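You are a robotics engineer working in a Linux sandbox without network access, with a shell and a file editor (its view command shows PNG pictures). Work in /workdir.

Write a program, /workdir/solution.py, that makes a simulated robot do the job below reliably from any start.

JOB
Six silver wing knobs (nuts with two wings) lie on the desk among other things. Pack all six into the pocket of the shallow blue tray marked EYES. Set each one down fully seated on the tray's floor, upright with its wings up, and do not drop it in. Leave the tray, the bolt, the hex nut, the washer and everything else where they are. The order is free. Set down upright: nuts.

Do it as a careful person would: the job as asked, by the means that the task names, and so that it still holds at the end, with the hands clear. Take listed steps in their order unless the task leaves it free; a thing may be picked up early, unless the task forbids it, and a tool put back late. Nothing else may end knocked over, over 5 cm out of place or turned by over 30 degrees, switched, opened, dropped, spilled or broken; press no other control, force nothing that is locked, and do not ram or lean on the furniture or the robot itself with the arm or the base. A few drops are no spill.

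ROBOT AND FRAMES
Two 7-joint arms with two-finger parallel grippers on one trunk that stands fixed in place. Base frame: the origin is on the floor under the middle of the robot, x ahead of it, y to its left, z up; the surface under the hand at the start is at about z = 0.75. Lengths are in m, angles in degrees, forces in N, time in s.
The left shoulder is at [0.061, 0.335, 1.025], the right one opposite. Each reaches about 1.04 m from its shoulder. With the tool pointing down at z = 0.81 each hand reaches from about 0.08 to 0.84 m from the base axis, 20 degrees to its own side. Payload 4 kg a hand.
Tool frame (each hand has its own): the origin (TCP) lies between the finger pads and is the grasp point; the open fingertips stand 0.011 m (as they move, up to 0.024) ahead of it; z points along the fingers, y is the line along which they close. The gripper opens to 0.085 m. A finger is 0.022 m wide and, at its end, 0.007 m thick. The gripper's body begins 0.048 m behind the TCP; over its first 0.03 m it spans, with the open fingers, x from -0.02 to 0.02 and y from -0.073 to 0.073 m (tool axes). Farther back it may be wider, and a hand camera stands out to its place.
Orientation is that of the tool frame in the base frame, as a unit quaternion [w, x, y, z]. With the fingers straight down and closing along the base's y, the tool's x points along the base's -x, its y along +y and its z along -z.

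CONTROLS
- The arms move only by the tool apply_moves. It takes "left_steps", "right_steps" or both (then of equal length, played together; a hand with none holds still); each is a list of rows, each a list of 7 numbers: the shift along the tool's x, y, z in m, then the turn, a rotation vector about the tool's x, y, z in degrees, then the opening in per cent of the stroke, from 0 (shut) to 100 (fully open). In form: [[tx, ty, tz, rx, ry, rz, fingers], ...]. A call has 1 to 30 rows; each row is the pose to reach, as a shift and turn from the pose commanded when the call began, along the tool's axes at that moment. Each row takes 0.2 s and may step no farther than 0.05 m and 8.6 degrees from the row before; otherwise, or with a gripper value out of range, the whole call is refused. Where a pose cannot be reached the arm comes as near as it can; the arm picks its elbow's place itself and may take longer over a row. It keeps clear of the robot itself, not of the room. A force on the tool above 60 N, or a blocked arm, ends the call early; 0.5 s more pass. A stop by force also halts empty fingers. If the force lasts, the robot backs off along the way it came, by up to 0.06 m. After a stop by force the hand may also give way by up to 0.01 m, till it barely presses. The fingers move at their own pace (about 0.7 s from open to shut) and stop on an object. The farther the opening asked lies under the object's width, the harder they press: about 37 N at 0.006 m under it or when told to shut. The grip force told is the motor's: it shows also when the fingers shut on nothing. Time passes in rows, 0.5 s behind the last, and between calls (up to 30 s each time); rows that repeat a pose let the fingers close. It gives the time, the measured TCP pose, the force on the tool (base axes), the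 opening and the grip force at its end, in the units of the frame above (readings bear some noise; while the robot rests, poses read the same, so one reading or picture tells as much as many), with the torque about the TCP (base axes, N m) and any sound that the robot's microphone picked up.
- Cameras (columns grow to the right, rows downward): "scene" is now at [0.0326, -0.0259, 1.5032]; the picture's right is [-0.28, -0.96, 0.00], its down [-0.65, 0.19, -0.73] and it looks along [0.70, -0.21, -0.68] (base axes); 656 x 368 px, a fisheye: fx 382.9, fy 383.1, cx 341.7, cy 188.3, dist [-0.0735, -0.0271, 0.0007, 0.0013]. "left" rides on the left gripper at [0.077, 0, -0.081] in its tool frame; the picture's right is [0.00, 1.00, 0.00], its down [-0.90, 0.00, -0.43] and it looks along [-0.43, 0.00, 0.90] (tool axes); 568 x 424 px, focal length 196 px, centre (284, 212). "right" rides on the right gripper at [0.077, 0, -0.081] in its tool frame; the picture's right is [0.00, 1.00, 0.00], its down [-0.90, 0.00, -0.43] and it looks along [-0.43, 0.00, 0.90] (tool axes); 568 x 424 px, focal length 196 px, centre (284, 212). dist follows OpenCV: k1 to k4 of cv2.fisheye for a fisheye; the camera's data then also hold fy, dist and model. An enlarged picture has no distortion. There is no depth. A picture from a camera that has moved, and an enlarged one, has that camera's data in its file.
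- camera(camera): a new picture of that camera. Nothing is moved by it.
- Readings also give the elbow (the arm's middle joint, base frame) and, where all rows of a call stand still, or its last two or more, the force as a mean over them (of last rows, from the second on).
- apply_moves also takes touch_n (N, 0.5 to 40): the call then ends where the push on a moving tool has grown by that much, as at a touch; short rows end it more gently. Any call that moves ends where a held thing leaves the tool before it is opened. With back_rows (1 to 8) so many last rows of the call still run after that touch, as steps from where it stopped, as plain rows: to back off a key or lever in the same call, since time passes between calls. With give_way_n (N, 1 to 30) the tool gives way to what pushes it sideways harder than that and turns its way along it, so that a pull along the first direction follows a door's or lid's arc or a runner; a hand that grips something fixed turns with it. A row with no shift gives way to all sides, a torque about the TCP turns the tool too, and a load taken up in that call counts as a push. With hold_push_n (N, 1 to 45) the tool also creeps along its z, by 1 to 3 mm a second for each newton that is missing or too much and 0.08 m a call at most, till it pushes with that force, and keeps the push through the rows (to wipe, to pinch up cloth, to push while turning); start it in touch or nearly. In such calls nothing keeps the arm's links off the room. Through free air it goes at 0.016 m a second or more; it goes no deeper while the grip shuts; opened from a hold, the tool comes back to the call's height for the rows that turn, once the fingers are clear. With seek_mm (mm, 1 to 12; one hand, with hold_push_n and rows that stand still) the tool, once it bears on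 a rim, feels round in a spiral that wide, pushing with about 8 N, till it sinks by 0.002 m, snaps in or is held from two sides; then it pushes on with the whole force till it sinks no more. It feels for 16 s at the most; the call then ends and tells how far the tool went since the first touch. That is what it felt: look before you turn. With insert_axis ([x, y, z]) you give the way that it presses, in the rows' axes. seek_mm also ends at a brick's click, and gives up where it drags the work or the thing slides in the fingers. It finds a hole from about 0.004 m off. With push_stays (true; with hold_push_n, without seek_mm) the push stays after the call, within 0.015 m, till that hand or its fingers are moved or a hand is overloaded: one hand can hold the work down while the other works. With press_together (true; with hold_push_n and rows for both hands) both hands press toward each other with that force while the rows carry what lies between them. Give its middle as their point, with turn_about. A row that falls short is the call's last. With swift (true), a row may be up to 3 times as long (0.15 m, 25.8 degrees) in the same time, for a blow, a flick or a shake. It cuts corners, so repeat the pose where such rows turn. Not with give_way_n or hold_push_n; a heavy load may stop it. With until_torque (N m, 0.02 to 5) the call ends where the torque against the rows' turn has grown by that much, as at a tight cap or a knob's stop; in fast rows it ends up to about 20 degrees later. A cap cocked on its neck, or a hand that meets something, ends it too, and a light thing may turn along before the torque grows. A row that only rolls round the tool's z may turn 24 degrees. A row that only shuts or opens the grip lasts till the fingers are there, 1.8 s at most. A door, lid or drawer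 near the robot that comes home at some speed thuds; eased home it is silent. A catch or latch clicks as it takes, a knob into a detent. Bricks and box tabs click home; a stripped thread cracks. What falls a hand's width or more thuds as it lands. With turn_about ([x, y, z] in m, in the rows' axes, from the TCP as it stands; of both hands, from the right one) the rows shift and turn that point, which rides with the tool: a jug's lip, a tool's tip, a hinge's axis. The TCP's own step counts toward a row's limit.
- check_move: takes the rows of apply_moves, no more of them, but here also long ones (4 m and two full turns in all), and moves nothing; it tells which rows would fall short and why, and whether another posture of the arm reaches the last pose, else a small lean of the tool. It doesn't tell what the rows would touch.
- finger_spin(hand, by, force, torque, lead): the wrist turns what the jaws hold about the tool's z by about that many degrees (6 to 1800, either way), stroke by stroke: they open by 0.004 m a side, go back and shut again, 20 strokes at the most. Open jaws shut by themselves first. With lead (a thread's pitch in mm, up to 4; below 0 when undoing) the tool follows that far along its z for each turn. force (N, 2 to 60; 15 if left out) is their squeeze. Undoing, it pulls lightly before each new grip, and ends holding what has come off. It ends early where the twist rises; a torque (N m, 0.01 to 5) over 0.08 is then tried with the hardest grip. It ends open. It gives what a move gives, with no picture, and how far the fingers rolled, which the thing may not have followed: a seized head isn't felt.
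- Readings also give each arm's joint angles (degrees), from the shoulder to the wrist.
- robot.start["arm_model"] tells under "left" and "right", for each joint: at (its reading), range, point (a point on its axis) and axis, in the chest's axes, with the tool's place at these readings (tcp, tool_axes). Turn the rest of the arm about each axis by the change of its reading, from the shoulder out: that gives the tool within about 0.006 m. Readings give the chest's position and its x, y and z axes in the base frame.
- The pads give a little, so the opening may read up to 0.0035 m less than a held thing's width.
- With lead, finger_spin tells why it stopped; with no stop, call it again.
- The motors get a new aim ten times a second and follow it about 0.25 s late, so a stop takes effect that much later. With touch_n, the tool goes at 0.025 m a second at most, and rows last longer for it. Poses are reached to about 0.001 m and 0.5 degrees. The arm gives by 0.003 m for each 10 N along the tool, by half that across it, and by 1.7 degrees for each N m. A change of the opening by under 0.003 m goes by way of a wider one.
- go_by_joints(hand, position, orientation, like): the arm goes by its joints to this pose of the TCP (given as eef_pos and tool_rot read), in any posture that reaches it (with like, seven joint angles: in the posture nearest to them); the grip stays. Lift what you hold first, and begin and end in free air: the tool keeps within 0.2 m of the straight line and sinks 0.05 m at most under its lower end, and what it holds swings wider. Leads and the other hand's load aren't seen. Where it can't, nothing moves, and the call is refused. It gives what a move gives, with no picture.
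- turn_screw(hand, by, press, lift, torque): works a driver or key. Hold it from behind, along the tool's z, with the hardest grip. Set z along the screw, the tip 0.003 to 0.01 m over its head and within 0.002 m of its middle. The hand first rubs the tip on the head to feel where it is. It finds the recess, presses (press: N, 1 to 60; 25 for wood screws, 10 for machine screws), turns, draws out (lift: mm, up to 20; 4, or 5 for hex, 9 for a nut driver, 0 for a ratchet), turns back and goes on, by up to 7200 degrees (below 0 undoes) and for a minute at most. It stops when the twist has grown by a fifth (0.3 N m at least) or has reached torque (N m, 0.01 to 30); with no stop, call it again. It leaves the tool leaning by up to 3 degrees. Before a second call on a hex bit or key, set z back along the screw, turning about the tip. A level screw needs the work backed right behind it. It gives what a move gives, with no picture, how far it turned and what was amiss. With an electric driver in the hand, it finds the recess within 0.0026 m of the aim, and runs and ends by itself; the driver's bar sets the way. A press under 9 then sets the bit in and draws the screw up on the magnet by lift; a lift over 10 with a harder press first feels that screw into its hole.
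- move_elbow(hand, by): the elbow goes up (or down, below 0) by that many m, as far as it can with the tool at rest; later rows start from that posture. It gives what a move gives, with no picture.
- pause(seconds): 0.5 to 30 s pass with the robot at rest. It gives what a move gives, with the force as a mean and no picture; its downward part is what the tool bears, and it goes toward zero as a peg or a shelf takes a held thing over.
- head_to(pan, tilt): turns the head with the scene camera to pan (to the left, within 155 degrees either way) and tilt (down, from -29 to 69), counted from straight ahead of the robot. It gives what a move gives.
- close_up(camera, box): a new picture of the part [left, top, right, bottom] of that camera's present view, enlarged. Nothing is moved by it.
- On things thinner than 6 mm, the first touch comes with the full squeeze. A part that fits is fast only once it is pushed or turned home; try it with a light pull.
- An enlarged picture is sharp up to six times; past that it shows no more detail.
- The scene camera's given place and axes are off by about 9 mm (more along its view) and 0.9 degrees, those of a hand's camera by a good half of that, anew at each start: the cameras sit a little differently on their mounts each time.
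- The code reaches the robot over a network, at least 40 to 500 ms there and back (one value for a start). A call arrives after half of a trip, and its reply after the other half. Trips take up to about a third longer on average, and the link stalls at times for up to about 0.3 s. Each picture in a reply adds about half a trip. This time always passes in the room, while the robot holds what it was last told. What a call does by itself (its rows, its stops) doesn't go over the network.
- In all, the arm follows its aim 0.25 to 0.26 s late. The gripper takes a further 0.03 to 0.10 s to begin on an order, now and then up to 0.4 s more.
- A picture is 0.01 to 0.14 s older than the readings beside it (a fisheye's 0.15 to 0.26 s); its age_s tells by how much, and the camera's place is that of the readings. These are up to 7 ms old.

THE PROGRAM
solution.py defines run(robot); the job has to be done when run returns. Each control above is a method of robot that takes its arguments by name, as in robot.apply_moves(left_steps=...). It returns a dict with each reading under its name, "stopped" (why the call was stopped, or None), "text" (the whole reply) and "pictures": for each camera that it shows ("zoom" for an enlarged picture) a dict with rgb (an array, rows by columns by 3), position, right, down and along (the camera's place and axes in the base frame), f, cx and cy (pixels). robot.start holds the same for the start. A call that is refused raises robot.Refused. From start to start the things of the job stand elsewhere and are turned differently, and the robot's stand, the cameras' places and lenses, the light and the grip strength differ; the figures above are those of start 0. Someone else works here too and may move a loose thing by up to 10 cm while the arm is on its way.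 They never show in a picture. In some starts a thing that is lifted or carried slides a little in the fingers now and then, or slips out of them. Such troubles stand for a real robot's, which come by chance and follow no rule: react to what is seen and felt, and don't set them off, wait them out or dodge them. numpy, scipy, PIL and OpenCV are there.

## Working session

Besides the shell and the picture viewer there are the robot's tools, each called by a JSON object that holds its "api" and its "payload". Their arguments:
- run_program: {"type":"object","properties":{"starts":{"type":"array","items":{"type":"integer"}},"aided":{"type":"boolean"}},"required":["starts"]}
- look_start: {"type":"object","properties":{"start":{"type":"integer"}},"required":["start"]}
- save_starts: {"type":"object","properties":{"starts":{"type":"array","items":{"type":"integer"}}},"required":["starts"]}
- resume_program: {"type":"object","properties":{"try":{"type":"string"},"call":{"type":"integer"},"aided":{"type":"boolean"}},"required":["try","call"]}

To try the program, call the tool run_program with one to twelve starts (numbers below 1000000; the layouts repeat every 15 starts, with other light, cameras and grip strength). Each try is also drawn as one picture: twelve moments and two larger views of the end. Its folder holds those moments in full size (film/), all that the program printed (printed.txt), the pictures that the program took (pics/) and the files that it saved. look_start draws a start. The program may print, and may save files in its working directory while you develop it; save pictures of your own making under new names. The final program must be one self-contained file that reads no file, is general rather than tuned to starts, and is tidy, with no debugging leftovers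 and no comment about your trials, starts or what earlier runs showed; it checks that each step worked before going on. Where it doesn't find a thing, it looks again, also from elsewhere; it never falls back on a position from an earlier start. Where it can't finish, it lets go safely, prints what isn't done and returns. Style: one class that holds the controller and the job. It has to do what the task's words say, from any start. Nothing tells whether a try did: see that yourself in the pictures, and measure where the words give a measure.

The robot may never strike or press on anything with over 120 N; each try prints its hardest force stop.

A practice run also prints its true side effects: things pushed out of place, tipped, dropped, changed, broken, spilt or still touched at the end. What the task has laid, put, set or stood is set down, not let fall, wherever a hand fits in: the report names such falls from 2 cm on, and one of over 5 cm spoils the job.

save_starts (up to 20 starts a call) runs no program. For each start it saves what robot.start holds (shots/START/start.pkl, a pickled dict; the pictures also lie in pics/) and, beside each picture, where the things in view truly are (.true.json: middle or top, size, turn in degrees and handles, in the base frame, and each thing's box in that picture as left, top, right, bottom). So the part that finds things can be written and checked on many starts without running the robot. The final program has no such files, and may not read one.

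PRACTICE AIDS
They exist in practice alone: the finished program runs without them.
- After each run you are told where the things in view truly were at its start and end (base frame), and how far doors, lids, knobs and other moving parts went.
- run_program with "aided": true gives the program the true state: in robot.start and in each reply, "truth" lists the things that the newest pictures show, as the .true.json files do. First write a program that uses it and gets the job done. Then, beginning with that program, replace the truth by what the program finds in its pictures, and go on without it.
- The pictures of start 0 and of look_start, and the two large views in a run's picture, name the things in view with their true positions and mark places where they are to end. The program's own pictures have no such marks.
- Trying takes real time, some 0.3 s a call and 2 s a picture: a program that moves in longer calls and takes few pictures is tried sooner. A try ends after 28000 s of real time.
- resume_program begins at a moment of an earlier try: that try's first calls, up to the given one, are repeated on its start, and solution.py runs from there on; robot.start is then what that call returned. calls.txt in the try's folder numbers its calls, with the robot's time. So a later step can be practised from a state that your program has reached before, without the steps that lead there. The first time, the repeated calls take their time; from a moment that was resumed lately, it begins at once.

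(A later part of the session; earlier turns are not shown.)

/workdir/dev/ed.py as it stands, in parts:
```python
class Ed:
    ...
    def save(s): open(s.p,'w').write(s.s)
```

{"api": "run_program", "payload": {"starts": [158,159,160,161,162,163,164,165,166,167,168,170]}}

```text
start 158: the program ran to its end; ended at 358 s after 221 calls; force stops 0; side effects: none; picture: runs/035_start158/film.png
truly, at the start (base frame, m): wing nut middle [0.649, 0.16, 0.76], turned 78.0 degrees; eye tray middle [0.581, -0.051, 0.766], turned 103.0 degrees; wing nut middle [0.397, 0.098, 0.76], turned 112.0 degrees; wing nut middle [0.55, 0.185, 0.76], turned 107.0 degrees; wing nut middle [0.476, 0.013, 0.76], turned -157.0 degrees; wing nut middle [0.567, -0.217, 0.76], turned 12.0 degrees; wing nut middle [0.609, -0.265, 0.76], turned 131.0 degrees; washer middle [0.56, -0.26, 0.751], turned -90.0 degrees; pen pot middle [0.7, -0.25, 0.799], turned -90.0 degrees; bolt middle [0.53, 0.1, 0.759], turned -90.0 degrees; nut middle [0.49, -0.025, 0.754], turned -90.0 degrees; brass screw eye middle [0.75, 0.15, 0.804], turned -90.0 degrees; brass screw eye middle [0.75, 0.21, 0.804], turned -90.0 degrees; vision computer middle [0.752, -0.41, 0.934], turned -90.0 degrees; brass screw eye middle [0.75, 0.09, 0.804], turned -90.0 degrees; eraser middle [0.73, -0.12, 0.756], turned -90.0 degrees
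truly, at the end (base frame, m): wing nut middle [0.615, -0.077, 0.764], turned 14.0 degrees; eye tray middle [0.581, -0.051, 0.766], turned 103.0 degrees; wing nut middle [0.559, -0.056, 0.764], turned 13.0 degrees; wing nut middle [0.552, -0.021, 0.764], turned -179.0 degrees; wing nut middle [0.568, -0.092, 0.764], turned -166.0 degrees; wing nut middle [0.605, -0.046, 0.764], turned 13.0 degrees; wing nut middle [0.59, -0.008, 0.764], turned -167.0 degrees; capture button middle [0.375, 0.63, 0.784], slid to -0.0 (shut 0.0, open 0.002); washer middle [0.56, -0.26, 0.751], turned -90.0 degrees; vision computer middle [0.752, -0.41, 0.934], turned -90.0 degrees; pen pot middle [0.7, -0.25, 0.799], turned -90.0 degrees
truly, parts that move: capture button slides from 0 (shut) to 2 (open) mm: -0 at the start, -0 to -0 on the way, -0 at the end; vision computer power button slides from 0 (shut) to 2 (open) mm: -0 at the start, -0 to -0 on the way, -0 at the end
All six wing nuts stand upright in the tray.

start 159: the program ran to its end; ended at 258 s after 179 calls; force stops 0; side effects: none; picture: runs/035_start159/film.png
truly, at the start (base frame, m): wing nut middle [0.57, 0.287, 0.76], turned 53.0 degrees; eye tray middle [0.644, 0.064, 0.766], turned -86.0 degrees; wing nut middle [0.42, 0.145, 0.76], turned 45.0 degrees; wing nut middle [0.512, -0.021, 0.76], turned -126.0 degrees; wing nut middle [0.46, -0.104, 0.76], turned -143.0 degrees; wing nut middle [0.453, -0.319, 0.76], turned -36.0 degrees; wing nut middle [0.565, -0.085, 0.76], turned -8.0 degrees; washer middle [0.56, -0.21, 0.751], turned -90.0 degrees; pen pot middle [0.7, -0.2, 0.799], turned -90.0 degrees; vision computer middle [0.752, -0.36, 0.934], turned -90.0 degrees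; eraser middle [0.73, -0.07, 0.756], turned -90.0 degrees; nut middle [0.49, 0.025, 0.754], turned -90.0 degrees; bolt middle [0.53, 0.15, 0.759], turned -90.0 degrees; brass screw eye middle [0.75, 0.2, 0.804], turned -90.0 degrees; brass screw eye middle [0.75, 0.26, 0.804], turned -90.0 degrees; brass screw eye middle [0.75, 0.14, 0.804], turned -90.0 degrees
truly, at the end (base frame, m): wing nut middle [0.666, 0.065, 0.764], turned -177.0 degrees; eye tray middle [0.644, 0.064, 0.766], turned -86.0 degrees; wing nut middle [0.663, 0.103, 0.764], turned -175.0 degrees; wing nut middle [0.673, 0.028, 0.764], turned 5.0 degrees; wing nut middle [0.625, 0.026, 0.764], turned -176.0 degrees; wing nut middle [0.622, 0.062, 0.764], turned 4.0 degrees; wing nut middle [0.621, 0.099, 0.764], turned 5.0 degrees; capture button middle [0.375, 0.68, 0.784], slid to -0.0 (shut 0.0, open 0.002); vision computer middle [0.752, -0.36, 0.934], turned -90.0 degrees; bolt middle [0.53, 0.15, 0.759], turned -90.0 degrees
truly, parts that move: capture button slides from 0 (shut) to 2 (open) mm: -0 at the start, -0 to -0 on the way, -0 at the end; vision computer power button slides from 0 (shut) to 2 (open) mm: -0 at the start, -0 to -0 on the way, -0 at the end
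All six wing nuts stand upright in the tray.

start 160: the program ran to its end; ended at 345 s after 232 calls; force stops 0; side effects: none; picture: runs/035_start160/film.png
truly, at the start (base frame, m): wing nut middle [0.81, 0.161, 0.76], turned 149.0 degrees; eye tray middle [0.777, 0.012, 0.766], turned 115.0 degrees; wing nut middle [0.626, 0.19, 0.76], turned -31.0 degrees; wing nut middle [0.679, 0.232, 0.76], turned 113.0 degrees; wing nut middle [0.651, -0.04, 0.76], turned 72.0 degrees; wing nut middle [0.642, -0.111, 0.76], turned 108.0 degrees; wing nut middle [0.681, -0.307, 0.76], turned 12.0 degrees; washer middle [0.71, -0.21, 0.751], turned -90.0 degrees; nut middle [0.64, 0.025, 0.754], turned -90.0 degrees; bolt middle [0.68, 0.15, 0.759], turned -90.0 degrees; pen pot middle [0.85, -0.2, 0.799], turned -90.0 degrees; vision computer middle [0.902, -0.36, 0.934], turned -90.0 degrees; eraser middle [0.88, -0.07, 0.756], turned -90.0 degrees; brass screw eye middle [0.9, 0.2, 0.804], turned -90.0 degrees; brass screw eye middle [0.9, 0.26, 0.804], turned -90.0 degrees
truly, at the end (base frame, m): wing nut middle [0.797, 0.022, 0.764], turned -154.0 degrees; eye tray middle [0.777, 0.012, 0.766], turned 115.0 degrees; wing nut middle [0.814, -0.013, 0.764], turned -155.0 degrees; wing nut middle [0.772, -0.031, 0.764], turned 25.0 degrees; wing nut middle [0.743, 0.035, 0.764], turned -155.0 degrees; wing nut middle [0.758, 0.002, 0.764], turned 25.0 degrees
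truly, parts that move: capture button slides from 0 (shut) to 2 (open) mm: -0 at the start, -0 to -0 on the way, -0 at the end; vision computer power button slides from 0 (shut) to 2 (open) mm: -0 at the start, -0 to -0 on the way, -0 at the end
All six wing nuts stand upright in the tray.

start 161: the program ran to its end; ended at 349 s after 212 calls; force stops 0; side effects: none; picture: runs/035_start161/film.png
truly, at the start (base frame, m): wing nut middle [0.442, 0.038, 0.76], turned 4.0 degrees; eye tray middle [0.596, -0.114, 0.766], turned 165.0 degrees; wing nut middle [0.602, 0.164, 0.76], turned -47.0 degrees; wing nut middle [0.653, 0.012, 0.76], turned 61.0 degrees; wing nut middle [0.435, -0.086, 0.76], turned 109.0 degrees; wing nut middle [0.508, -0.405, 0.76], turned 83.0 degrees; wing nut middle [0.595, -0.274, 0.76], turned 55.0 degrees; vision computer power button middle [0.563, -0.498, 0.977], slid to -0.0 (shut 0.0, open 0.002); bolt middle [0.53, 0.05, 0.759], turned -90.0 degrees; brass screw eye middle [0.75, 0.1, 0.804], turned -90.0 degrees; brass screw eye middle [0.75, 0.04, 0.804], turned -90.0 degrees; brass screw eye middle [0.75, 0.16, 0.804], turned -90.0 degrees; nut middle [0.49, -0.075, 0.754], turned -90.0 degrees; test block middle [0.75, 0.1, 0.772], turned -90.0 degrees; washer middle [0.56, -0.31, 0.751], turned -90.0 degrees; vision computer middle [0.752, -0.46, 0.934], turned -90.0 degrees
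truly, at the end (base frame, m): wing nut middle [0.625, -0.146, 0.764], turned 74.0 degrees; eye tray middle [0.596, -0.114, 0.766], turned 165.0 degrees; wing nut middle [0.638, -0.102, 0.764], turned -105.0 degrees; wing nut middle [0.566, -0.084, 0.764], turned -106.0 degrees; wing nut middle [0.554, -0.126, 0.764], turned 75.0 degrees; wing nut middle [0.603, -0.093, 0.764], turned 75.0 degrees; wing nut middle [0.591, -0.138, 0.764], turned 95.0 degrees; capture button middle [0.375, 0.58, 0.784], slid to -0.0 (shut 0.0, open 0.002); washer middle [0.56, -0.31, 0.751], turned -90.0 degrees; vision computer middle [0.752, -0.46, 0.934], turned -90.0 degrees; pen pot middle [0.7, -0.3, 0.799], turned -90.0 degrees
truly, parts that move: vision computer power button slides from 0 (shut) to 2 (open) mm: -0 at the start, -0 to -0 on the way, -0 at the end; capture button slides from 0 (shut) to 2 (open) mm: -0 at the start, -0 to -0 on the way, -0 at the end
All six wing nuts stand upright in the tray.

start 162: the program ran to its end; ended at 327 s after 192 calls; force stops 0; side effects: none; picture: runs/035_start162/film.png
truly, at the start (base frame, m): wing nut middle [0.51, 0.278, 0.76], turned 54.0 degrees; eye tray middle [0.691, 0.084, 0.766], turned 100.0 degrees; wing nut middle [0.71, 0.243, 0.76], turned 3.0 degrees; wing nut middle [0.472, 0.104, 0.76], turned 123.0 degrees; wing nut middle [0.521, -0.217, 0.76], turned -48.0 degrees; wing nut middle [0.511, -0.027, 0.76], turned 147.0 degrees; wing nut middle [0.562, -0.326, 0.76], turned 140.0 degrees; washer middle [0.61, -0.21, 0.751], turned -90.0 degrees; bolt middle [0.58, 0.15, 0.759], turned -90.0 degrees; nut middle [0.54, 0.025, 0.754], turned -90.0 degrees; pen pot middle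 [0.75, -0.2, 0.799], turned -90.0 degrees; vision computer middle [0.802, -0.36, 0.934], turned -90.0 degrees; brass screw eye middle [0.8, 0.2, 0.804], turned -90.0 degrees; brass screw eye middle [0.8, 0.14, 0.804], turned -90.0 degrees; brass screw eye middle [0.8, 0.26, 0.804], turned -90.0 degrees; test block middle [0.8, 0.2, 0.772], turned -90.0 degrees
truly, at the end (base frame, m): wing nut middle [0.708, 0.124, 0.764], turned 10.0 degrees; eye tray middle [0.691, 0.084, 0.766], turned 100.0 degrees; wing nut middle [0.711, 0.087, 0.764], turned 11.0 degrees; wing nut middle [0.72, 0.051, 0.764], turned 10.0 degrees; wing nut middle [0.677, 0.044, 0.764], turned 10.0 degrees; wing nut middle [0.669, 0.081, 0.764], turned -171.0 degrees; wing nut middle [0.665, 0.116, 0.764], turned -169.0 degrees; capture button middle [0.425, 0.68, 0.784], slid to -0.0 (shut 0.0, open 0.002); vision computer middle [0.802, -0.36, 0.934], turned -90.0 degrees; bolt middle [0.58, 0.15, 0.759], turned -90.0 degrees
truly, parts that move: capture button slides from 0 (shut) to 2 (open) mm: -0 at the start, -0 to -0 on the way, -0 at the end; vision computer power button slides from 0 (shut) to 2 (open) mm: -0 at the start, -0 to -0 on the way, -0 at the end
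All six wing nuts stand upright in the tray.

start 163: the program ran to its end; ended at 281 s after 192 calls; force stops 0; side effects: none; picture: runs/035_start163/film.png
truly, at the start (base frame, m): wing nut middle [0.604, 0.234, 0.76], turned 70.0 degrees; eye tray middle [0.695, 0.015, 0.766], turned 89.0 degrees; wing nut middle [0.522, 0.175, 0.76], turned -117.0 degrees; wing nut middle [0.482, 0.013, 0.76], turned -118.0 degrees; wing nut middle [0.45, -0.256, 0.76], turned -149.0 degrees; wing nut middle [0.55, -0.341, 0.76], turned 103.0 degrees; wing nut middle [0.583, -0.098, 0.76], turned -103.0 degrees; washer middle [0.61, -0.21, 0.751], turned -90.0 degrees; bolt middle [0.58, 0.15, 0.759], turned -90.0 degrees; nut middle [0.54, 0.025, 0.754], turned -90.0 degrees; pen pot middle [0.75, -0.2, 0.799], turned -90.0 degrees; vision computer middle [0.802, -0.36, 0.934], turned -90.0 degrees; brass screw eye middle [0.8, 0.2, 0.804], turned -90.0 degrees; brass screw eye middle [0.8, 0.26, 0.804], turned -90.0 degrees; brass screw eye middle [0.8, 0.14, 0.804], turned -90.0 degrees; test block middle [0.8, 0.2, 0.772], turned -90.0 degrees
truly, at the end (base frame, m): wing nut middle [0.673, 0.054, 0.764], turned -1.0 degrees; eye tray middle [0.695, 0.015, 0.766], turned 89.0 degrees; wing nut middle [0.717, -0.022, 0.764], turned 178.0 degrees; wing nut middle [0.722, 0.053, 0.764], turned -1.0 degrees; wing nut middle [0.671, -0.022, 0.764], turned 179.0 degrees; wing nut middle [0.715, 0.016, 0.764], turned 166.0 degrees; wing nut middle [0.676, 0.017, 0.764], turned -2.0 degrees; capture button middle [0.425, 0.68, 0.784], slid to -0.0 (shut 0.0, open 0.002); washer middle [0.61, -0.21, 0.751], turned -90.0 degrees; vision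 computer middle [0.802, -0.36, 0.934], turned -90.0 degrees; bolt middle [0.58, 0.15, 0.759], turned -90.0 degrees
truly, parts that move: capture button slides from 0 (shut) to 2 (open) mm: -0 at the start, -0 to -0 on the way, -0 at the end; vision computer power button slides from 0 (shut) to 2 (open) mm: -0 at the start, -0 to -0 on the way, -0 at the end
All six wing nuts stand upright in the tray.

start 164: the program ran to its end; ended at 254 s after 181 calls; force stops 0; side effects: none; picture: runs/035_start164/film.png
truly, at the start (base frame, m): wing nut middle [0.597, -0.12, 0.76], turned -113.0 degrees; eye tray middle [0.69, -0.089, 0.766], turned -101.0 degrees; wing nut middle [0.699, 0.077, 0.76], turned -6.0 degrees; wing nut middle [0.498, -0.036, 0.76], turned 131.0 degrees; wing nut middle [0.45, -0.352, 0.76], turned 133.0 degrees; wing nut middle [0.536, -0.161, 0.76], turned 142.0 degrees; wing nut middle [0.487, -0.218, 0.76], turned -145.0 degrees; vision computer power button middle [0.613, -0.498, 0.977], slid to -0.0 (shut 0.0, open 0.002); vision computer middle [0.802, -0.46, 0.934], turned -90.0 degrees; washer middle [0.61, -0.31, 0.751], turned -90.0 degrees; bolt middle [0.58, 0.05, 0.759], turned -90.0 degrees; nut middle [0.54, -0.075, 0.754], turned -90.0 degrees; pen pot middle [0.75, -0.3, 0.799], turned -90.0 degrees; brass screw eye middle [0.8, 0.1, 0.804], turned -90.0 degrees; brass screw eye middle [0.8, 0.04, 0.804], turned -90.0 degrees; brass screw eye middle [0.8, 0.16, 0.804], turned -90.0 degrees
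truly, at the end (base frame, m): wing nut middle [0.713, -0.093, 0.764], turned 169.0 degrees; eye tray middle [0.69, -0.089, 0.766], turned -101.0 degrees; wing nut middle [0.662, -0.121, 0.764], turned -11.0 degrees; wing nut middle [0.718, -0.057, 0.764], turned 169.0 degrees; wing nut middle [0.666, -0.086, 0.764], turned 169.0 degrees; wing nut middle [0.675, -0.049, 0.764], turned 169.0 degrees; wing nut middle [0.706, -0.13, 0.764], turned 169.0 degrees; capture button middle [0.425, 0.58, 0.784], slid to -0.0 (shut 0.0, open 0.002); washer middle [0.61, -0.31, 0.751], turned -90.0 degrees; vision computer middle [0.802, -0.46, 0.934], turned -90.0 degrees
truly, parts that move: vision computer power button slides from 0 (shut) to 2 (open) mm: -0 at the start, -0 to -0 on the way, -0 at the end; capture button slides from 0 (shut) to 2 (open) mm: -0 at the start, -0 to -0 on the way, -0 at the end
All six wing nuts stand upright in the tray.

start 165: the program ran to its end; ended at 296 s after 216 calls; force stops 0; side effects: none; picture: runs/035_start165/film.png
truly, at the start (base frame, m): wing nut middle [0.624, 0.194, 0.76], turned 164.0 degrees; eye tray middle [0.619, -0.095, 0.766], turned -69.0 degrees; wing nut middle [0.663, 0.066, 0.76], turned 85.0 degrees; wing nut middle [0.405, -0.022, 0.76], turned -81.0 degrees; wing nut middle [0.511, -0.149, 0.76], turned -78.0 degrees; wing nut middle [0.45, -0.289, 0.76], turned 108.0 degrees; wing nut middle [0.42, -0.342, 0.76], turned 64.0 degrees; vision computer power button middle [0.563, -0.448, 0.977], slid to -0.0 (shut 0.0, open 0.002); bolt middle [0.53, 0.1, 0.759], turned -90.0 degrees; brass screw eye middle [0.75, 0.15, 0.804], turned -90.0 degrees; brass screw eye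 middle [0.75, 0.21, 0.804], turned -90.0 degrees; brass screw eye middle [0.75, 0.09, 0.804], turned -90.0 degrees; nut middle [0.49, -0.025, 0.754], turned -90.0 degrees; washer middle [0.56, -0.26, 0.751], turned -90.0 degrees; test block middle [0.75, 0.15, 0.772], turned -90.0 degrees; vision computer middle [0.752, -0.41, 0.934], turned -90.0 degrees
truly, at the end (base frame, m): wing nut middle [0.598, -0.106, 0.764], turned -169.0 degrees; eye tray middle [0.619, -0.095, 0.766], turned -69.0 degrees; wing nut middle [0.655, -0.122, 0.764], turned 21.0 degrees; wing nut middle [0.587, -0.069, 0.764], turned -158.0 degrees; wing nut middle [0.627, -0.052, 0.764], turned -158.0 degrees; wing nut middle [0.639, -0.089, 0.764], turned 21.0 degrees; wing nut middle [0.613, -0.138, 0.764], turned 22.0 degrees; capture button middle [0.375, 0.63, 0.784], slid to -0.0 (shut 0.0, open 0.002); vision computer middle [0.752, -0.41, 0.934], turned -90.0 degrees; pen pot middle [0.7, -0.25, 0.799], turned -90.0 degrees
truly, parts that move: vision computer power button slides from 0 (shut) to 2 (open) mm: -0 at the start, -0 to -0 on the way, -0 at the end; capture button slides from 0 (shut) to 2 (open) mm: -0 at the start, -0 to -0 on the way, -0 at the end
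Looking again, as a nut is no longer where it was seen
All six wing nuts stand upright in the tray.

start 166: the program ran to its end; ended at 322 s after 201 calls; force stops 0; side effects: none; picture: runs/035_start166/film.png
truly, at the start (base frame, m): wing nut middle [0.37, 0.141, 0.76], turned 119.0 degrees; eye tray middle [0.559, -0.104, 0.766], turned 136.0 degrees; wing nut middle [0.6, 0.119, 0.76], turned 9.0 degrees; wing nut middle [0.408, 0.037, 0.76], turned 12.0 degrees; wing nut middle [0.481, -0.341, 0.76], turned -4.0 degrees; wing nut middle [0.379, -0.076, 0.76], turned -59.0 degrees; wing nut middle [0.403, -0.342, 0.76], turned -108.0 degrees; bolt middle [0.48, 0.05, 0.759], turned -90.0 degrees; brass screw eye middle [0.7, 0.1, 0.804], turned -90.0 degrees; brass screw eye middle [0.7, 0.04, 0.804], turned -90.0 degrees; vision computer power button middle [0.513, -0.498, 0.977], slid to -0.0 (shut 0.0, open 0.002); brass screw eye middle [0.7, 0.16, 0.804], turned -90.0 degrees; test block middle [0.7, 0.1, 0.772], turned -90.0 degrees; nut middle [0.44, -0.075, 0.754], turned -90.0 degrees; washer middle [0.51, -0.31, 0.751], turned -90.0 degrees; vision computer middle [0.702, -0.46, 0.934], turned -90.0 degrees
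truly, at the end (base frame, m): wing nut middle [0.544, -0.12, 0.764], turned 34.0 degrees; eye tray middle [0.559, -0.104, 0.766], turned 136.0 degrees; wing nut middle [0.519, -0.093, 0.764], turned -134.0 degrees; wing nut middle [0.548, -0.063, 0.764], turned 46.0 degrees; wing nut middle [0.571, -0.145, 0.764], turned -134.0 degrees; wing nut middle [0.604, -0.113, 0.764], turned -134.0 degrees; wing nut middle [0.573, -0.09, 0.764], turned -134.0 degrees; vision computer power button middle [0.513, -0.498, 0.977], slid to -0.0 (shut 0.0, open 0.002); capture button middle [0.325, 0.58, 0.784], slid to -0.0 (shut 0.0, open 0.002); washer middle [0.51, -0.31, 0.751], turned -90.0 degrees; vision computer middle [0.702, -0.46, 0.934], turned -90.0 degrees; pen pot middle [0.65, -0.3, 0.799], turned -90.0 degrees; peg stand middle [0.544, 0.846, 0.792], turned -76.0 degrees
truly, parts that move: vision computer power button slides from 0 (shut) to 2 (open) mm: -0 at the start, -0 to -0 on the way, -0 at the end; capture button slides from 0 (shut) to 2 (open) mm: -0 at the start, -0 to -0 on the way, -0 at the end
Looking again, as the fingers did not close on the nut as they should
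All six wing nuts stand upright in the tray.

start 167: the program ran to its end; ended at 269 s after 192 calls; force stops 0; side effects: none; picture: runs/035_start167/film.png
truly, at the start (base frame, m): wing nut middle [0.646, 0.203, 0.76], turned 125.0 degrees; eye tray middle [0.667, -0.051, 0.766], turned -26.0 degrees; wing nut middle [0.534, 0.063, 0.76], turned 117.0 degrees; wing nut middle [0.562, -0.191, 0.76], turned 29.0 degrees; wing nut middle [0.457, 0.141, 0.76], turned -77.0 degrees; wing nut middle [0.462, -0.1, 0.76], turned 84.0 degrees; wing nut middle [0.493, -0.383, 0.76], turned -13.0 degrees; bolt middle [0.58, 0.1, 0.759], turned -90.0 degrees; washer middle [0.61, -0.26, 0.751], turned -90.0 degrees; pen pot middle [0.75, -0.25, 0.799], turned -90.0 degrees; vision computer middle [0.802, -0.41, 0.934], turned -90.0 degrees; brass screw eye middle [0.8, 0.21, 0.804], turned -90.0 degrees; brass screw eye middle [0.8, 0.15, 0.804], turned -90.0 degrees; nut middle [0.54, -0.025, 0.754], turned -90.0 degrees; brass screw eye middle [0.8, 0.09, 0.804], turned -90.0 degrees; test block middle [0.8, 0.15, 0.772], turned -90.0 degrees
truly, at the end (base frame, m): wing nut middle [0.646, -0.014, 0.764], turned 76.0 degrees; eye tray middle [0.667, -0.051, 0.766], turned -26.0 degrees; wing nut middle [0.709, -0.049, 0.764], turned -117.0 degrees; wing nut middle [0.692, -0.088, 0.764], turned 64.0 degrees; wing nut middle [0.659, -0.071, 0.764], turned -128.0 degrees; wing nut middle [0.625, -0.055, 0.764], turned 63.0 degrees; wing nut middle [0.672, -0.034, 0.764], turned 63.0 degrees; capture button middle [0.425, 0.63, 0.784], slid to -0.0 (shut 0.0, open 0.002); vision computer middle [0.802, -0.41, 0.934], turned -90.0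 degrees
truly, parts that move: capture button slides from 0 (shut) to 2 (open) mm: -0 at the start, -0 to -0 on the way, -0 at the end; vision computer power button slides from 0 (shut) to 2 (open) mm: -0 at the start, -0 to -0 on the way, -0 at the end
All six wing nuts stand upright in the tray.

start 168: the program ran to its end; ended at 333 s after 212 calls; force stops 0; side effects: none; picture: runs/035_start168/film.png
truly, at the start (base frame, m): wing nut middle [0.514, 0.166, 0.76], turned 28.0 degrees; eye tray middle [0.584, -0.04, 0.766], turned 99.0 degrees; wing nut middle [0.426, 0.219, 0.76], turned 146.0 degrees; wing nut middle [0.416, 0.018, 0.76], turned -88.0 degrees; wing nut middle [0.385, -0.064, 0.76], turned 125.0 degrees; wing nut middle [0.559, -0.199, 0.76], turned 7.0 degrees; wing nut middle [0.406, -0.303, 0.76], turned 100.0 degrees; vision computer power button middle [0.513, -0.448, 0.977], slid to -0.0 (shut 0.0, open 0.002); bolt middle [0.48, 0.1, 0.759], turned -90.0 degrees; vision computer middle [0.702, -0.41, 0.934], turned -90.0 degrees; washer middle [0.51, -0.26, 0.751], turned -90.0 degrees; pen pot middle [0.65, -0.25, 0.799], turned -90.0 degrees; nut middle [0.44, -0.025, 0.754], turned -90.0 degrees; brass screw eye middle [0.7, 0.15, 0.804], turned -90.0 degrees; brass screw eye middle [0.7, 0.09, 0.804], turned -90.0 degrees; brass screw eye middle [0.7, 0.21, 0.804], turned -90.0 degrees
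truly, at the end (base frame, m): wing nut middle [0.563, -0.045, 0.764], turned 10.0 degrees; eye tray middle [0.584, -0.04, 0.766], turned 99.0 degrees; wing nut middle [0.601, -0.001, 0.764], turned -171.0 degrees; wing nut middle [0.558, -0.007, 0.764], turned -171.0 degrees; wing nut middle [0.568, -0.081, 0.764], turned -171.0 degrees; wing nut middle [0.614, -0.074, 0.764], turned -170.0 degrees; wing nut middle [0.605, -0.036, 0.764], turned -171.0 degrees; capture button middle [0.325, 0.63, 0.784], slid to -0.0 (shut 0.0, open 0.002); vision computer middle [0.702, -0.41, 0.934], turned -90.0 degrees; pen pot middle [0.65, -0.25, 0.799], turned -90.0 degrees
truly, parts that move: vision computer power button slides from 0 (shut) to 2 (open) mm: -0 at the start, -0 to -0 on the way, -0 at the end; capture button slides from 0 (shut) to 2 (open) mm: -0 at the start, -0 to -0 on the way, -0 at the end
Looking again, as the fingers did not close on the nut as they should
All six wing nuts stand upright in the tray.

start 170: the program ran to its end; ended at 286 s after 188 calls; force stops 0; side effects: none; picture: runs/035_start170/film.png
truly, at the start (base frame, m): wing nut middle [0.591, 0.084, 0.76], turned 5.0 degrees; eye tray middle [0.545, -0.175, 0.766], turned -172.0 degrees; wing nut middle [0.478, 0.021, 0.76], turned -177.0 degrees; wing nut middle [0.414, -0.01, 0.76], turned 62.0 degrees; wing nut middle [0.607, 0.003, 0.76], turned -29.0 degrees; wing nut middle [0.621, -0.339, 0.76], turned -53.0 degrees; wing nut middle [0.51, -0.291, 0.76], turned 21.0 degrees; bolt middle [0.53, 0.05, 0.759], turned -90.0 degrees; vision computer power button middle [0.563, -0.498, 0.977], slid to -0.0 (shut 0.0, open 0.002); washer middle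 [0.56, -0.31, 0.751], turned -90.0 degrees; brass screw eye middle [0.75, 0.1, 0.804], turned -90.0 degrees; brass screw eye middle [0.75, 0.16, 0.804], turned -90.0 degrees; brass screw eye middle [0.75, 0.04, 0.804], turned -90.0 degrees; nut middle [0.49, -0.075, 0.754], turned -90.0 degrees; test block middle [0.75, 0.1, 0.772], turned -90.0 degrees; pen pot middle [0.7, -0.3, 0.799], turned -90.0 degrees
truly, at the end (base frame, m): wing nut middle [0.506, -0.158, 0.764], turned 98.0 degrees; eye tray middle [0.545, -0.175, 0.766], turned -172.0 degrees; wing nut middle [0.578, -0.148, 0.764], turned 98.0 degrees; wing nut middle [0.585, -0.194, 0.764], turned 98.0 degrees; wing nut middle [0.511, -0.201, 0.764], turned -82.0 degrees; wing nut middle [0.548, -0.198, 0.764], turned -82.0 degrees; wing nut middle [0.543, -0.154, 0.764], turned 98.0 degrees; capture button middle [0.375, 0.58, 0.784], slid to -0.0 (shut 0.0, open 0.002); washer middle [0.56, -0.31, 0.751], turned -90.0 degrees; vision computer middle [0.752, -0.46, 0.934], turned -90.0 degrees; pen pot middle [0.7, -0.3, 0.799], turned -90.0 degrees
truly, parts that move: vision computer power button slides from 0 (shut) to 2 (open) mm: -0 at the start, -0 to -0 on the way, -0 at the end; capture button slides from 0 (shut) to 2 (open) mm: -0 at the start, -0 to -0 on the way, -0 at the end
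All six wing nuts stand upright in the tray.
```

```bash
cd /workdir && cmp solution.py dev/final_v5.py && echo same && wc -l solution.py && ls -d runs/035_* && ls runs/035_start160* && ls runs/035_start160*/pics | tail -12
```

```text
same
1180 solution.py
runs/035_start158
runs/035_start159
runs/035_start160
runs/035_start161
runs/035_start162
runs/035_start163
runs/035_start164
runs/035_start165
runs/035_start166
runs/035_start167
runs/035_start168
runs/035_start170
calls.txt
film
film.png
pics
printed.txt
solution.py
261_zoom.json
261_zoom.png
262_zoom.json
262_zoom.png
263_zoom.json
263_zoom.png
264_zoom.json
264_zoom.png
265_zoom.json
265_zoom.png
267_zoom.json
267_zoom.png
```

```bash
cd /workdir && cat > dev/end_montage35.py <<'E'
import glob,os,re
from PIL import Image, ImageDraw
dirs=sorted(glob.glob('runs/035_start*'))
W,H=568,424
M=Image.new('RGB',(W*4,H*3))
for i,d in enumerate(dirs):
    fs=sorted(glob.glob(d+'/pics/*.png'))
    zi=max(j for j,f in enumerate(fs) if 'zoom' in f)
    h=[f for f in fs[:zi] if f.endswith('_left.png') or f.endswith('_right.png')][-1]
    im=Image.open(h).convert('RGB').resize((W,H))
    ImageDraw.Draw(im).text((5,5),d[-3:]+' '+os.path.basename(h),fill=(255,255,0))
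    M.paste(im,((i%4)*W,(i//4)*H))
    print(d,h,[os.path.basename(f) for f in fs[-8:]])
M.save('dev/end35.png')
E
python3 dev/end_montage35.py; for s in 160 165 166 168; do echo == $s; cat runs/035_start$s/printed.txt; done
```

```text
runs/035_start158 runs/035_start158/pics/251_left.png ['249_zoom.png', '251_left.png', '252_zoom.png', '253_zoom.png', '254_zoom.png', '255_zoom.png', '256_zoom.png', '257_zoom.png']
runs/035_start159 runs/035_start159/pics/203_left.png ['200_zoom.png', '203_left.png', '204_zoom.png', '205_zoom.png', '206_zoom.png', '207_zoom.png', '208_zoom.png', '209_zoom.png']
runs/035_start160 runs/035_start160/pics/260_right.png ['258_zoom.png', '260_right.png', '261_zoom.png', '262_zoom.png', '263_zoom.png', '264_zoom.png', '265_zoom.png', '267_zoom.png']
runs/035_start161 runs/035_start161/pics/241_right.png ['239_zoom.png', '241_right.png', '242_zoom.png', '243_zoom.png', '244_zoom.png', '245_zoom.png', '246_zoom.png', '247_zoom.png']
runs/035_start162 runs/035_start162/pics/219_left.png ['217_zoom.png', '219_left.png', '220_zoom.png', '221_zoom.png', '222_zoom.png', '223_zoom.png', '224_zoom.png', '225_zoom.png']
runs/035_start163 runs/035_start163/pics/217_left.png ['214_zoom.png', '217_left.png', '218_zoom.png', '219_zoom.png', '220_zoom.png', '221_zoom.png', '222_zoom.png', '223_zoom.png']
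runs/035_start164 runs/035_start164/pics/203_right.png ['201_zoom.png', '203_right.png', '204_zoom.png', '205_zoom.png', '206_zoom.png', '207_zoom.png', '208_zoom.png', '209_zoom.png']
runs/035_start165 runs/035_start165/pics/242_left.png ['239_zoom.png', '242_left.png', '243_zoom.png', '244_zoom.png', '245_zoom.png', '246_zoom.png', '247_zoom.png', '248_zoom.png']
runs/035_start166 runs/035_start166/pics/227_right.png ['225_zoom.png', '227_right.png', '228_zoom.png', '229_zoom.png', '231_zoom.png', '232_zoom.png', '233_zoom.png', '234_zoom.png']
runs/035_start167 runs/035_start167/pics/218_left.png ['215_zoom.png', '218_left.png', '219_zoom.png', '220_zoom.png', '221_zoom.png', '222_zoom.png', '223_zoom.png', '224_zoom.png']
runs/035_start168 runs/035_start168/pics/240_right.png ['238_zoom.png', '240_right.png', '241_zoom.png', '242_zoom.png', '244_zoom.png', '245_zoom.png', '246_zoom.png', '247_zoom.png']
runs/035_start170 runs/035_start170/pics/213_right.png ['211_zoom.png', '213_right.png', '214_zoom.png', '215_zoom.png', '216_zoom.png', '217_zoom.png', '219_zoom.png', '220_zoom.png']
== 160
All six wing nuts stand upright in the tray.
== 165
Looking again, as a nut is no longer where it was seen
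All six wing nuts stand upright in the tray.
== 166
Looking again, as the fingers did not close on the nut as they should
All six wing nuts stand upright in the tray.
== 168
Looking again, as the fingers did not close on the nut as they should
All six wing nuts stand upright in the tray.
```

View /workdir/dev/end35.png

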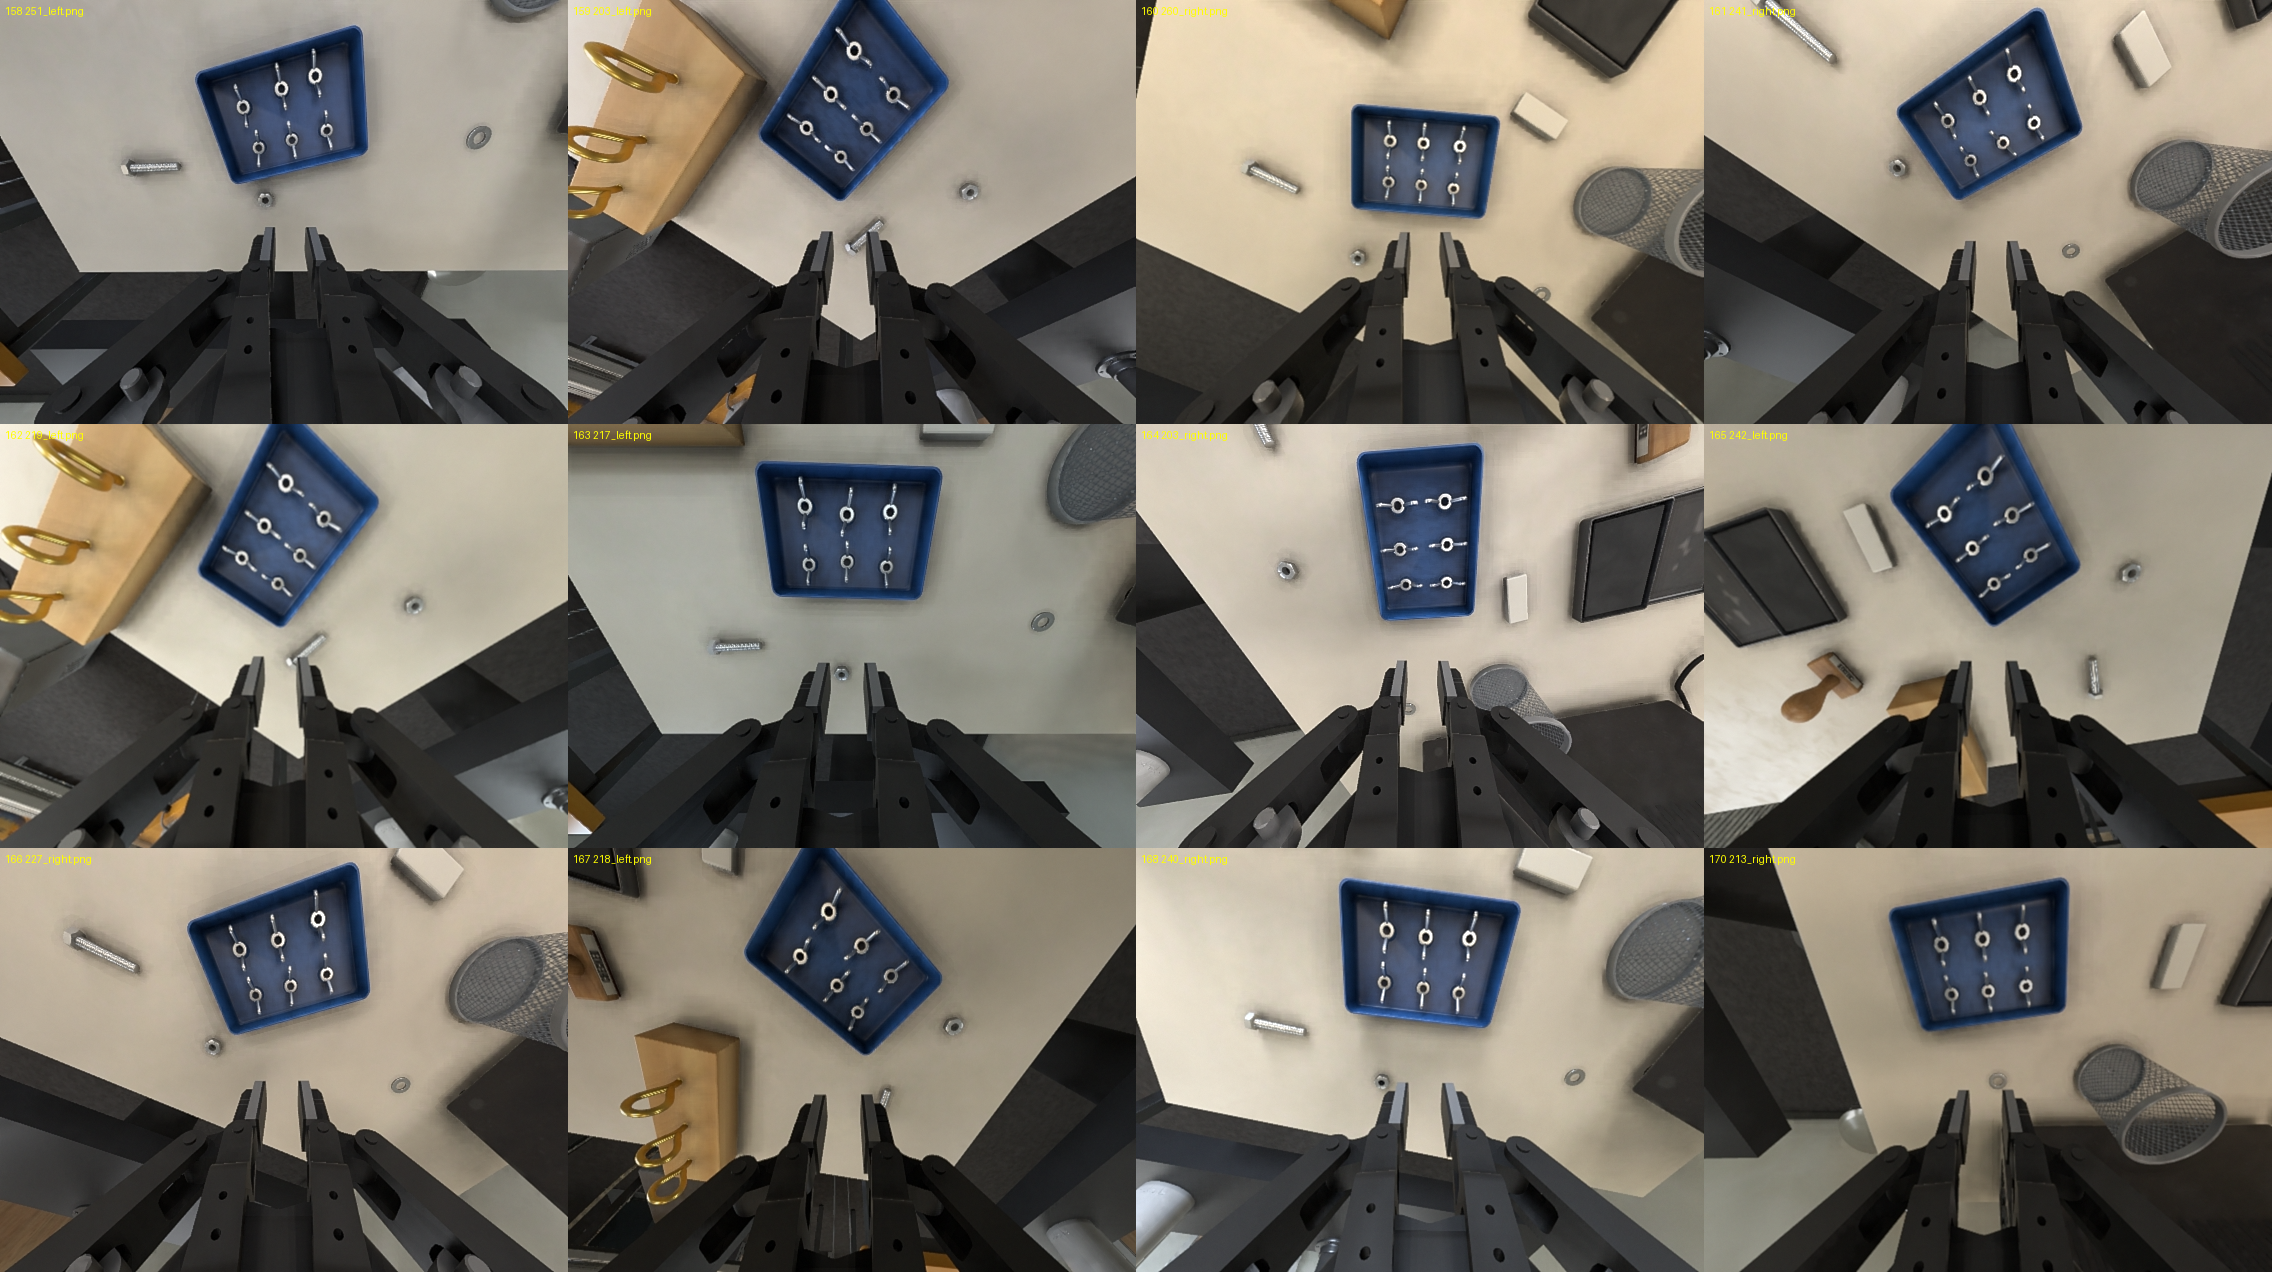

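```bash
cd /workdir && head -c 1500 runs/035_start166/calls.txt; echo; echo ...; wc -l runs/035_start166/calls.txt; ls dev | head -80; grep -nE "open\(|imwrite|\.save\(|pickle|truth|np\.load|^class |^def |^import|^from" solution.py; grep -niE "#.*(start [0-9]|trial|earlier run|try [0-9])" solution.py; cmp solution.py runs/035_start166/solution.py && echo same_as_run
```

```text
1 3.0 s apply_moves
2 6.0 s apply_moves
3 9.6 s apply_moves
4 11.0 s head_to
5 11.2 s close_up
6 12.8 s apply_moves
7 16.8 s apply_moves
8 20.0 s apply_moves
9 20.2 s close_up
10 21.3 s camera
11 22.0 s close_up
12 22.8 s close_up
13 23.7 s close_up
14 24.2 s close_up
15 25.0 s close_up
16 25.9 s close_up
17 30.2 s apply_moves
18 30.4 s camera
19 31.2 s close_up
20 31.7 s close_up
21 32.6 s close_up
22 33.5 s close_up
23 34.2 s close_up
24 37.5 s apply_moves
25 37.8 s camera
26 38.5 s close_up
27 39.3 s close_up
28 40.2 s close_up
29 41.0 s close_up
30 41.9 s close_up
31 42.7 s close_up
32 47.8 s apply_moves
33 49.0 s apply_moves
34 52.7 s apply_moves
35 55.9 s apply_moves
36 56.1 s close_up
37 57.1 s camera
38 57.8 s close_up
39 58.6 s close_up
40 59.4 s close_up
41 60.3 s close_up
42 61.4 s close_up
43 62.2 s close_up
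44 63.0 s close_up
45 63.9 s close_up
46 64.8 s close_up
47 69.4 s apply_moves
48 69.7 s camera
49 70.3 s close_up
50 74.5 s apply_moves
51 78.2 s apply_moves
52 78.4 s camera
53 83.8 s apply_moves
54 84.1 s camera
55 84.7 s close_up
56 86.5 s apply_moves
57 87.9 s apply_moves
58 89.4 s apply_moves
59 91.2 s apply_moves
60 92.3 s apply_moves
61 94.1 s apply_moves
62 100.1 s apply_moves
63 100.4 s camera
64 101.1 s close_up
65 101.8 s close_up
66 103.8 s apply_moves
67 105.3 s apply_moves
68 106.9 s apply_moves
69 108.9 s apply_moves
70 110.1 s apply_moves
71 112.1 s apply_moves
72 113.7 s apply_moves
73 114.0 s camera
74 114.7 s close_up
75 121.9 s apply_moves
...
201 runs/035_start166/calls.txt
F015.pkl
F_s8.pkl
base.py
build.py
cal_true.pkl
core.py
core_v1.py
core_v2.py
core_v3.py
core_v4.py
core_v5.py
drop.py
drop2.py
e20.py
e21.py
e22.py
e23.py
e24.py
ed.py
end35.png
end_montage35.py
ends029.png
fall.py
final_v1.py
final_v2.py
final_v4.py
final_v5.py
fits015.pkl
j114.pkl
list.py
m.png
m2.png
m_a.png
m_b.png
maps.pkl
maps.py
maps_shadow.pkl
mc.py
mc2.pkl
mc2.py
mc3.py
meas.py
meas2.py
mont.py
off.py
perc.py
perc2.py
pics.py
poses.pkl
remap.py
res118.py
res151.py
swap.py
t1.py
t10.py
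t11.py
t12.py
t13.py
t14.py
t15.py
t16.py
t17.py
t18.py
t19.py
t2.py
t20.py
t21.pkl
t21.py
t22.py
t23.py
t24.py
t25.py
t26.py
t27.py
t3.py
t30.py
t31.py
t32.py
t33.py
t34.py
8:import cv2
9:import numpy as np
10:from scipy import ndimage, optimize
11:from scipy.spatial.transform import Rotation
60:def turn(axis, degrees):
68:def unit(v):
72:def apart(a, b):
77:def ring(radius, z, n=24):
82:def climb(score, start, steps, fineness):
101:def nut_axes(nut):
105:def tray_rim(tray):
113:def distance_to_nut(nut, points):
120:def distance_to_walls(tray, points):
127:def tool_axes(poses):
134:def raised(poses, by):
138:def tip_reach(width):
143:def box_edges(low, high, step):
149:def hand_shape(width, load=None, step=0.0035):
167:def grips(nut):
204:def arm_shape(side, poses):
227:def project(pic, points):
235:def on_plane(pic, uv, z):
241:def shifted(pic, offset):
248:def sample(image, uv):
253:def patch(pic, point, half, pixel):
268:def gradients(rgb, blur):
273:def edge_field(rgb, blur, soft, crisp=0.0):
283:def doubled(normals):
288:def blueness(rgb):
293:def bare_desk(pic):
307:def outline(uv, spacing):
320:def depth_in(points, hull):
326:def nut_edges(pic, centre, axes):
342:def fit_nut(pic, near, floor, reach):
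378:def fit_tray(pic, starts):
398:def fit_mount(pic, width):
421:def cells(points):
427:def footprint(points, grown=0.0):
435:def round_nut(nut):
440:def hull_of(mask):
445:def room(free):
450:def from_above(pic, image, height):
462:def glints(pic):
476:def ceiling(pic, bare):
484:def distance_field(top):
494:def risk(clearance, comfortable):
499:class NutPacker:
1179:def run(robot):
same_as_run
```

```bash
cd /workdir && cat > dev/miss35.py <<'E'
import glob,os,sys
from PIL import Image, ImageDraw
for s in (166,168):
    d=f'runs/035_start{s}'
    h=[f for f in sorted(glob.glob(d+'/pics/*.png')) if f.endswith('_left.png') or f.endswith('_right.png')]
    W,H=284,212
    n=len(h);C=7
    M=Image.new('RGB',(W*C,H*((n+C-1)//C)))
    for i,f in enumerate(h):
        im=Image.open(f).convert('RGB').resize((W,H))
        ImageDraw.Draw(im).text((5,5),os.path.basename(f),fill=(255,0,0))
        M.paste(im,((i%C)*W,(i//C)*H))
    M.save(f'dev/miss{s}.png');print(s,n)
E
python3 dev/miss35.py
```

```text
166 29
168 32
```

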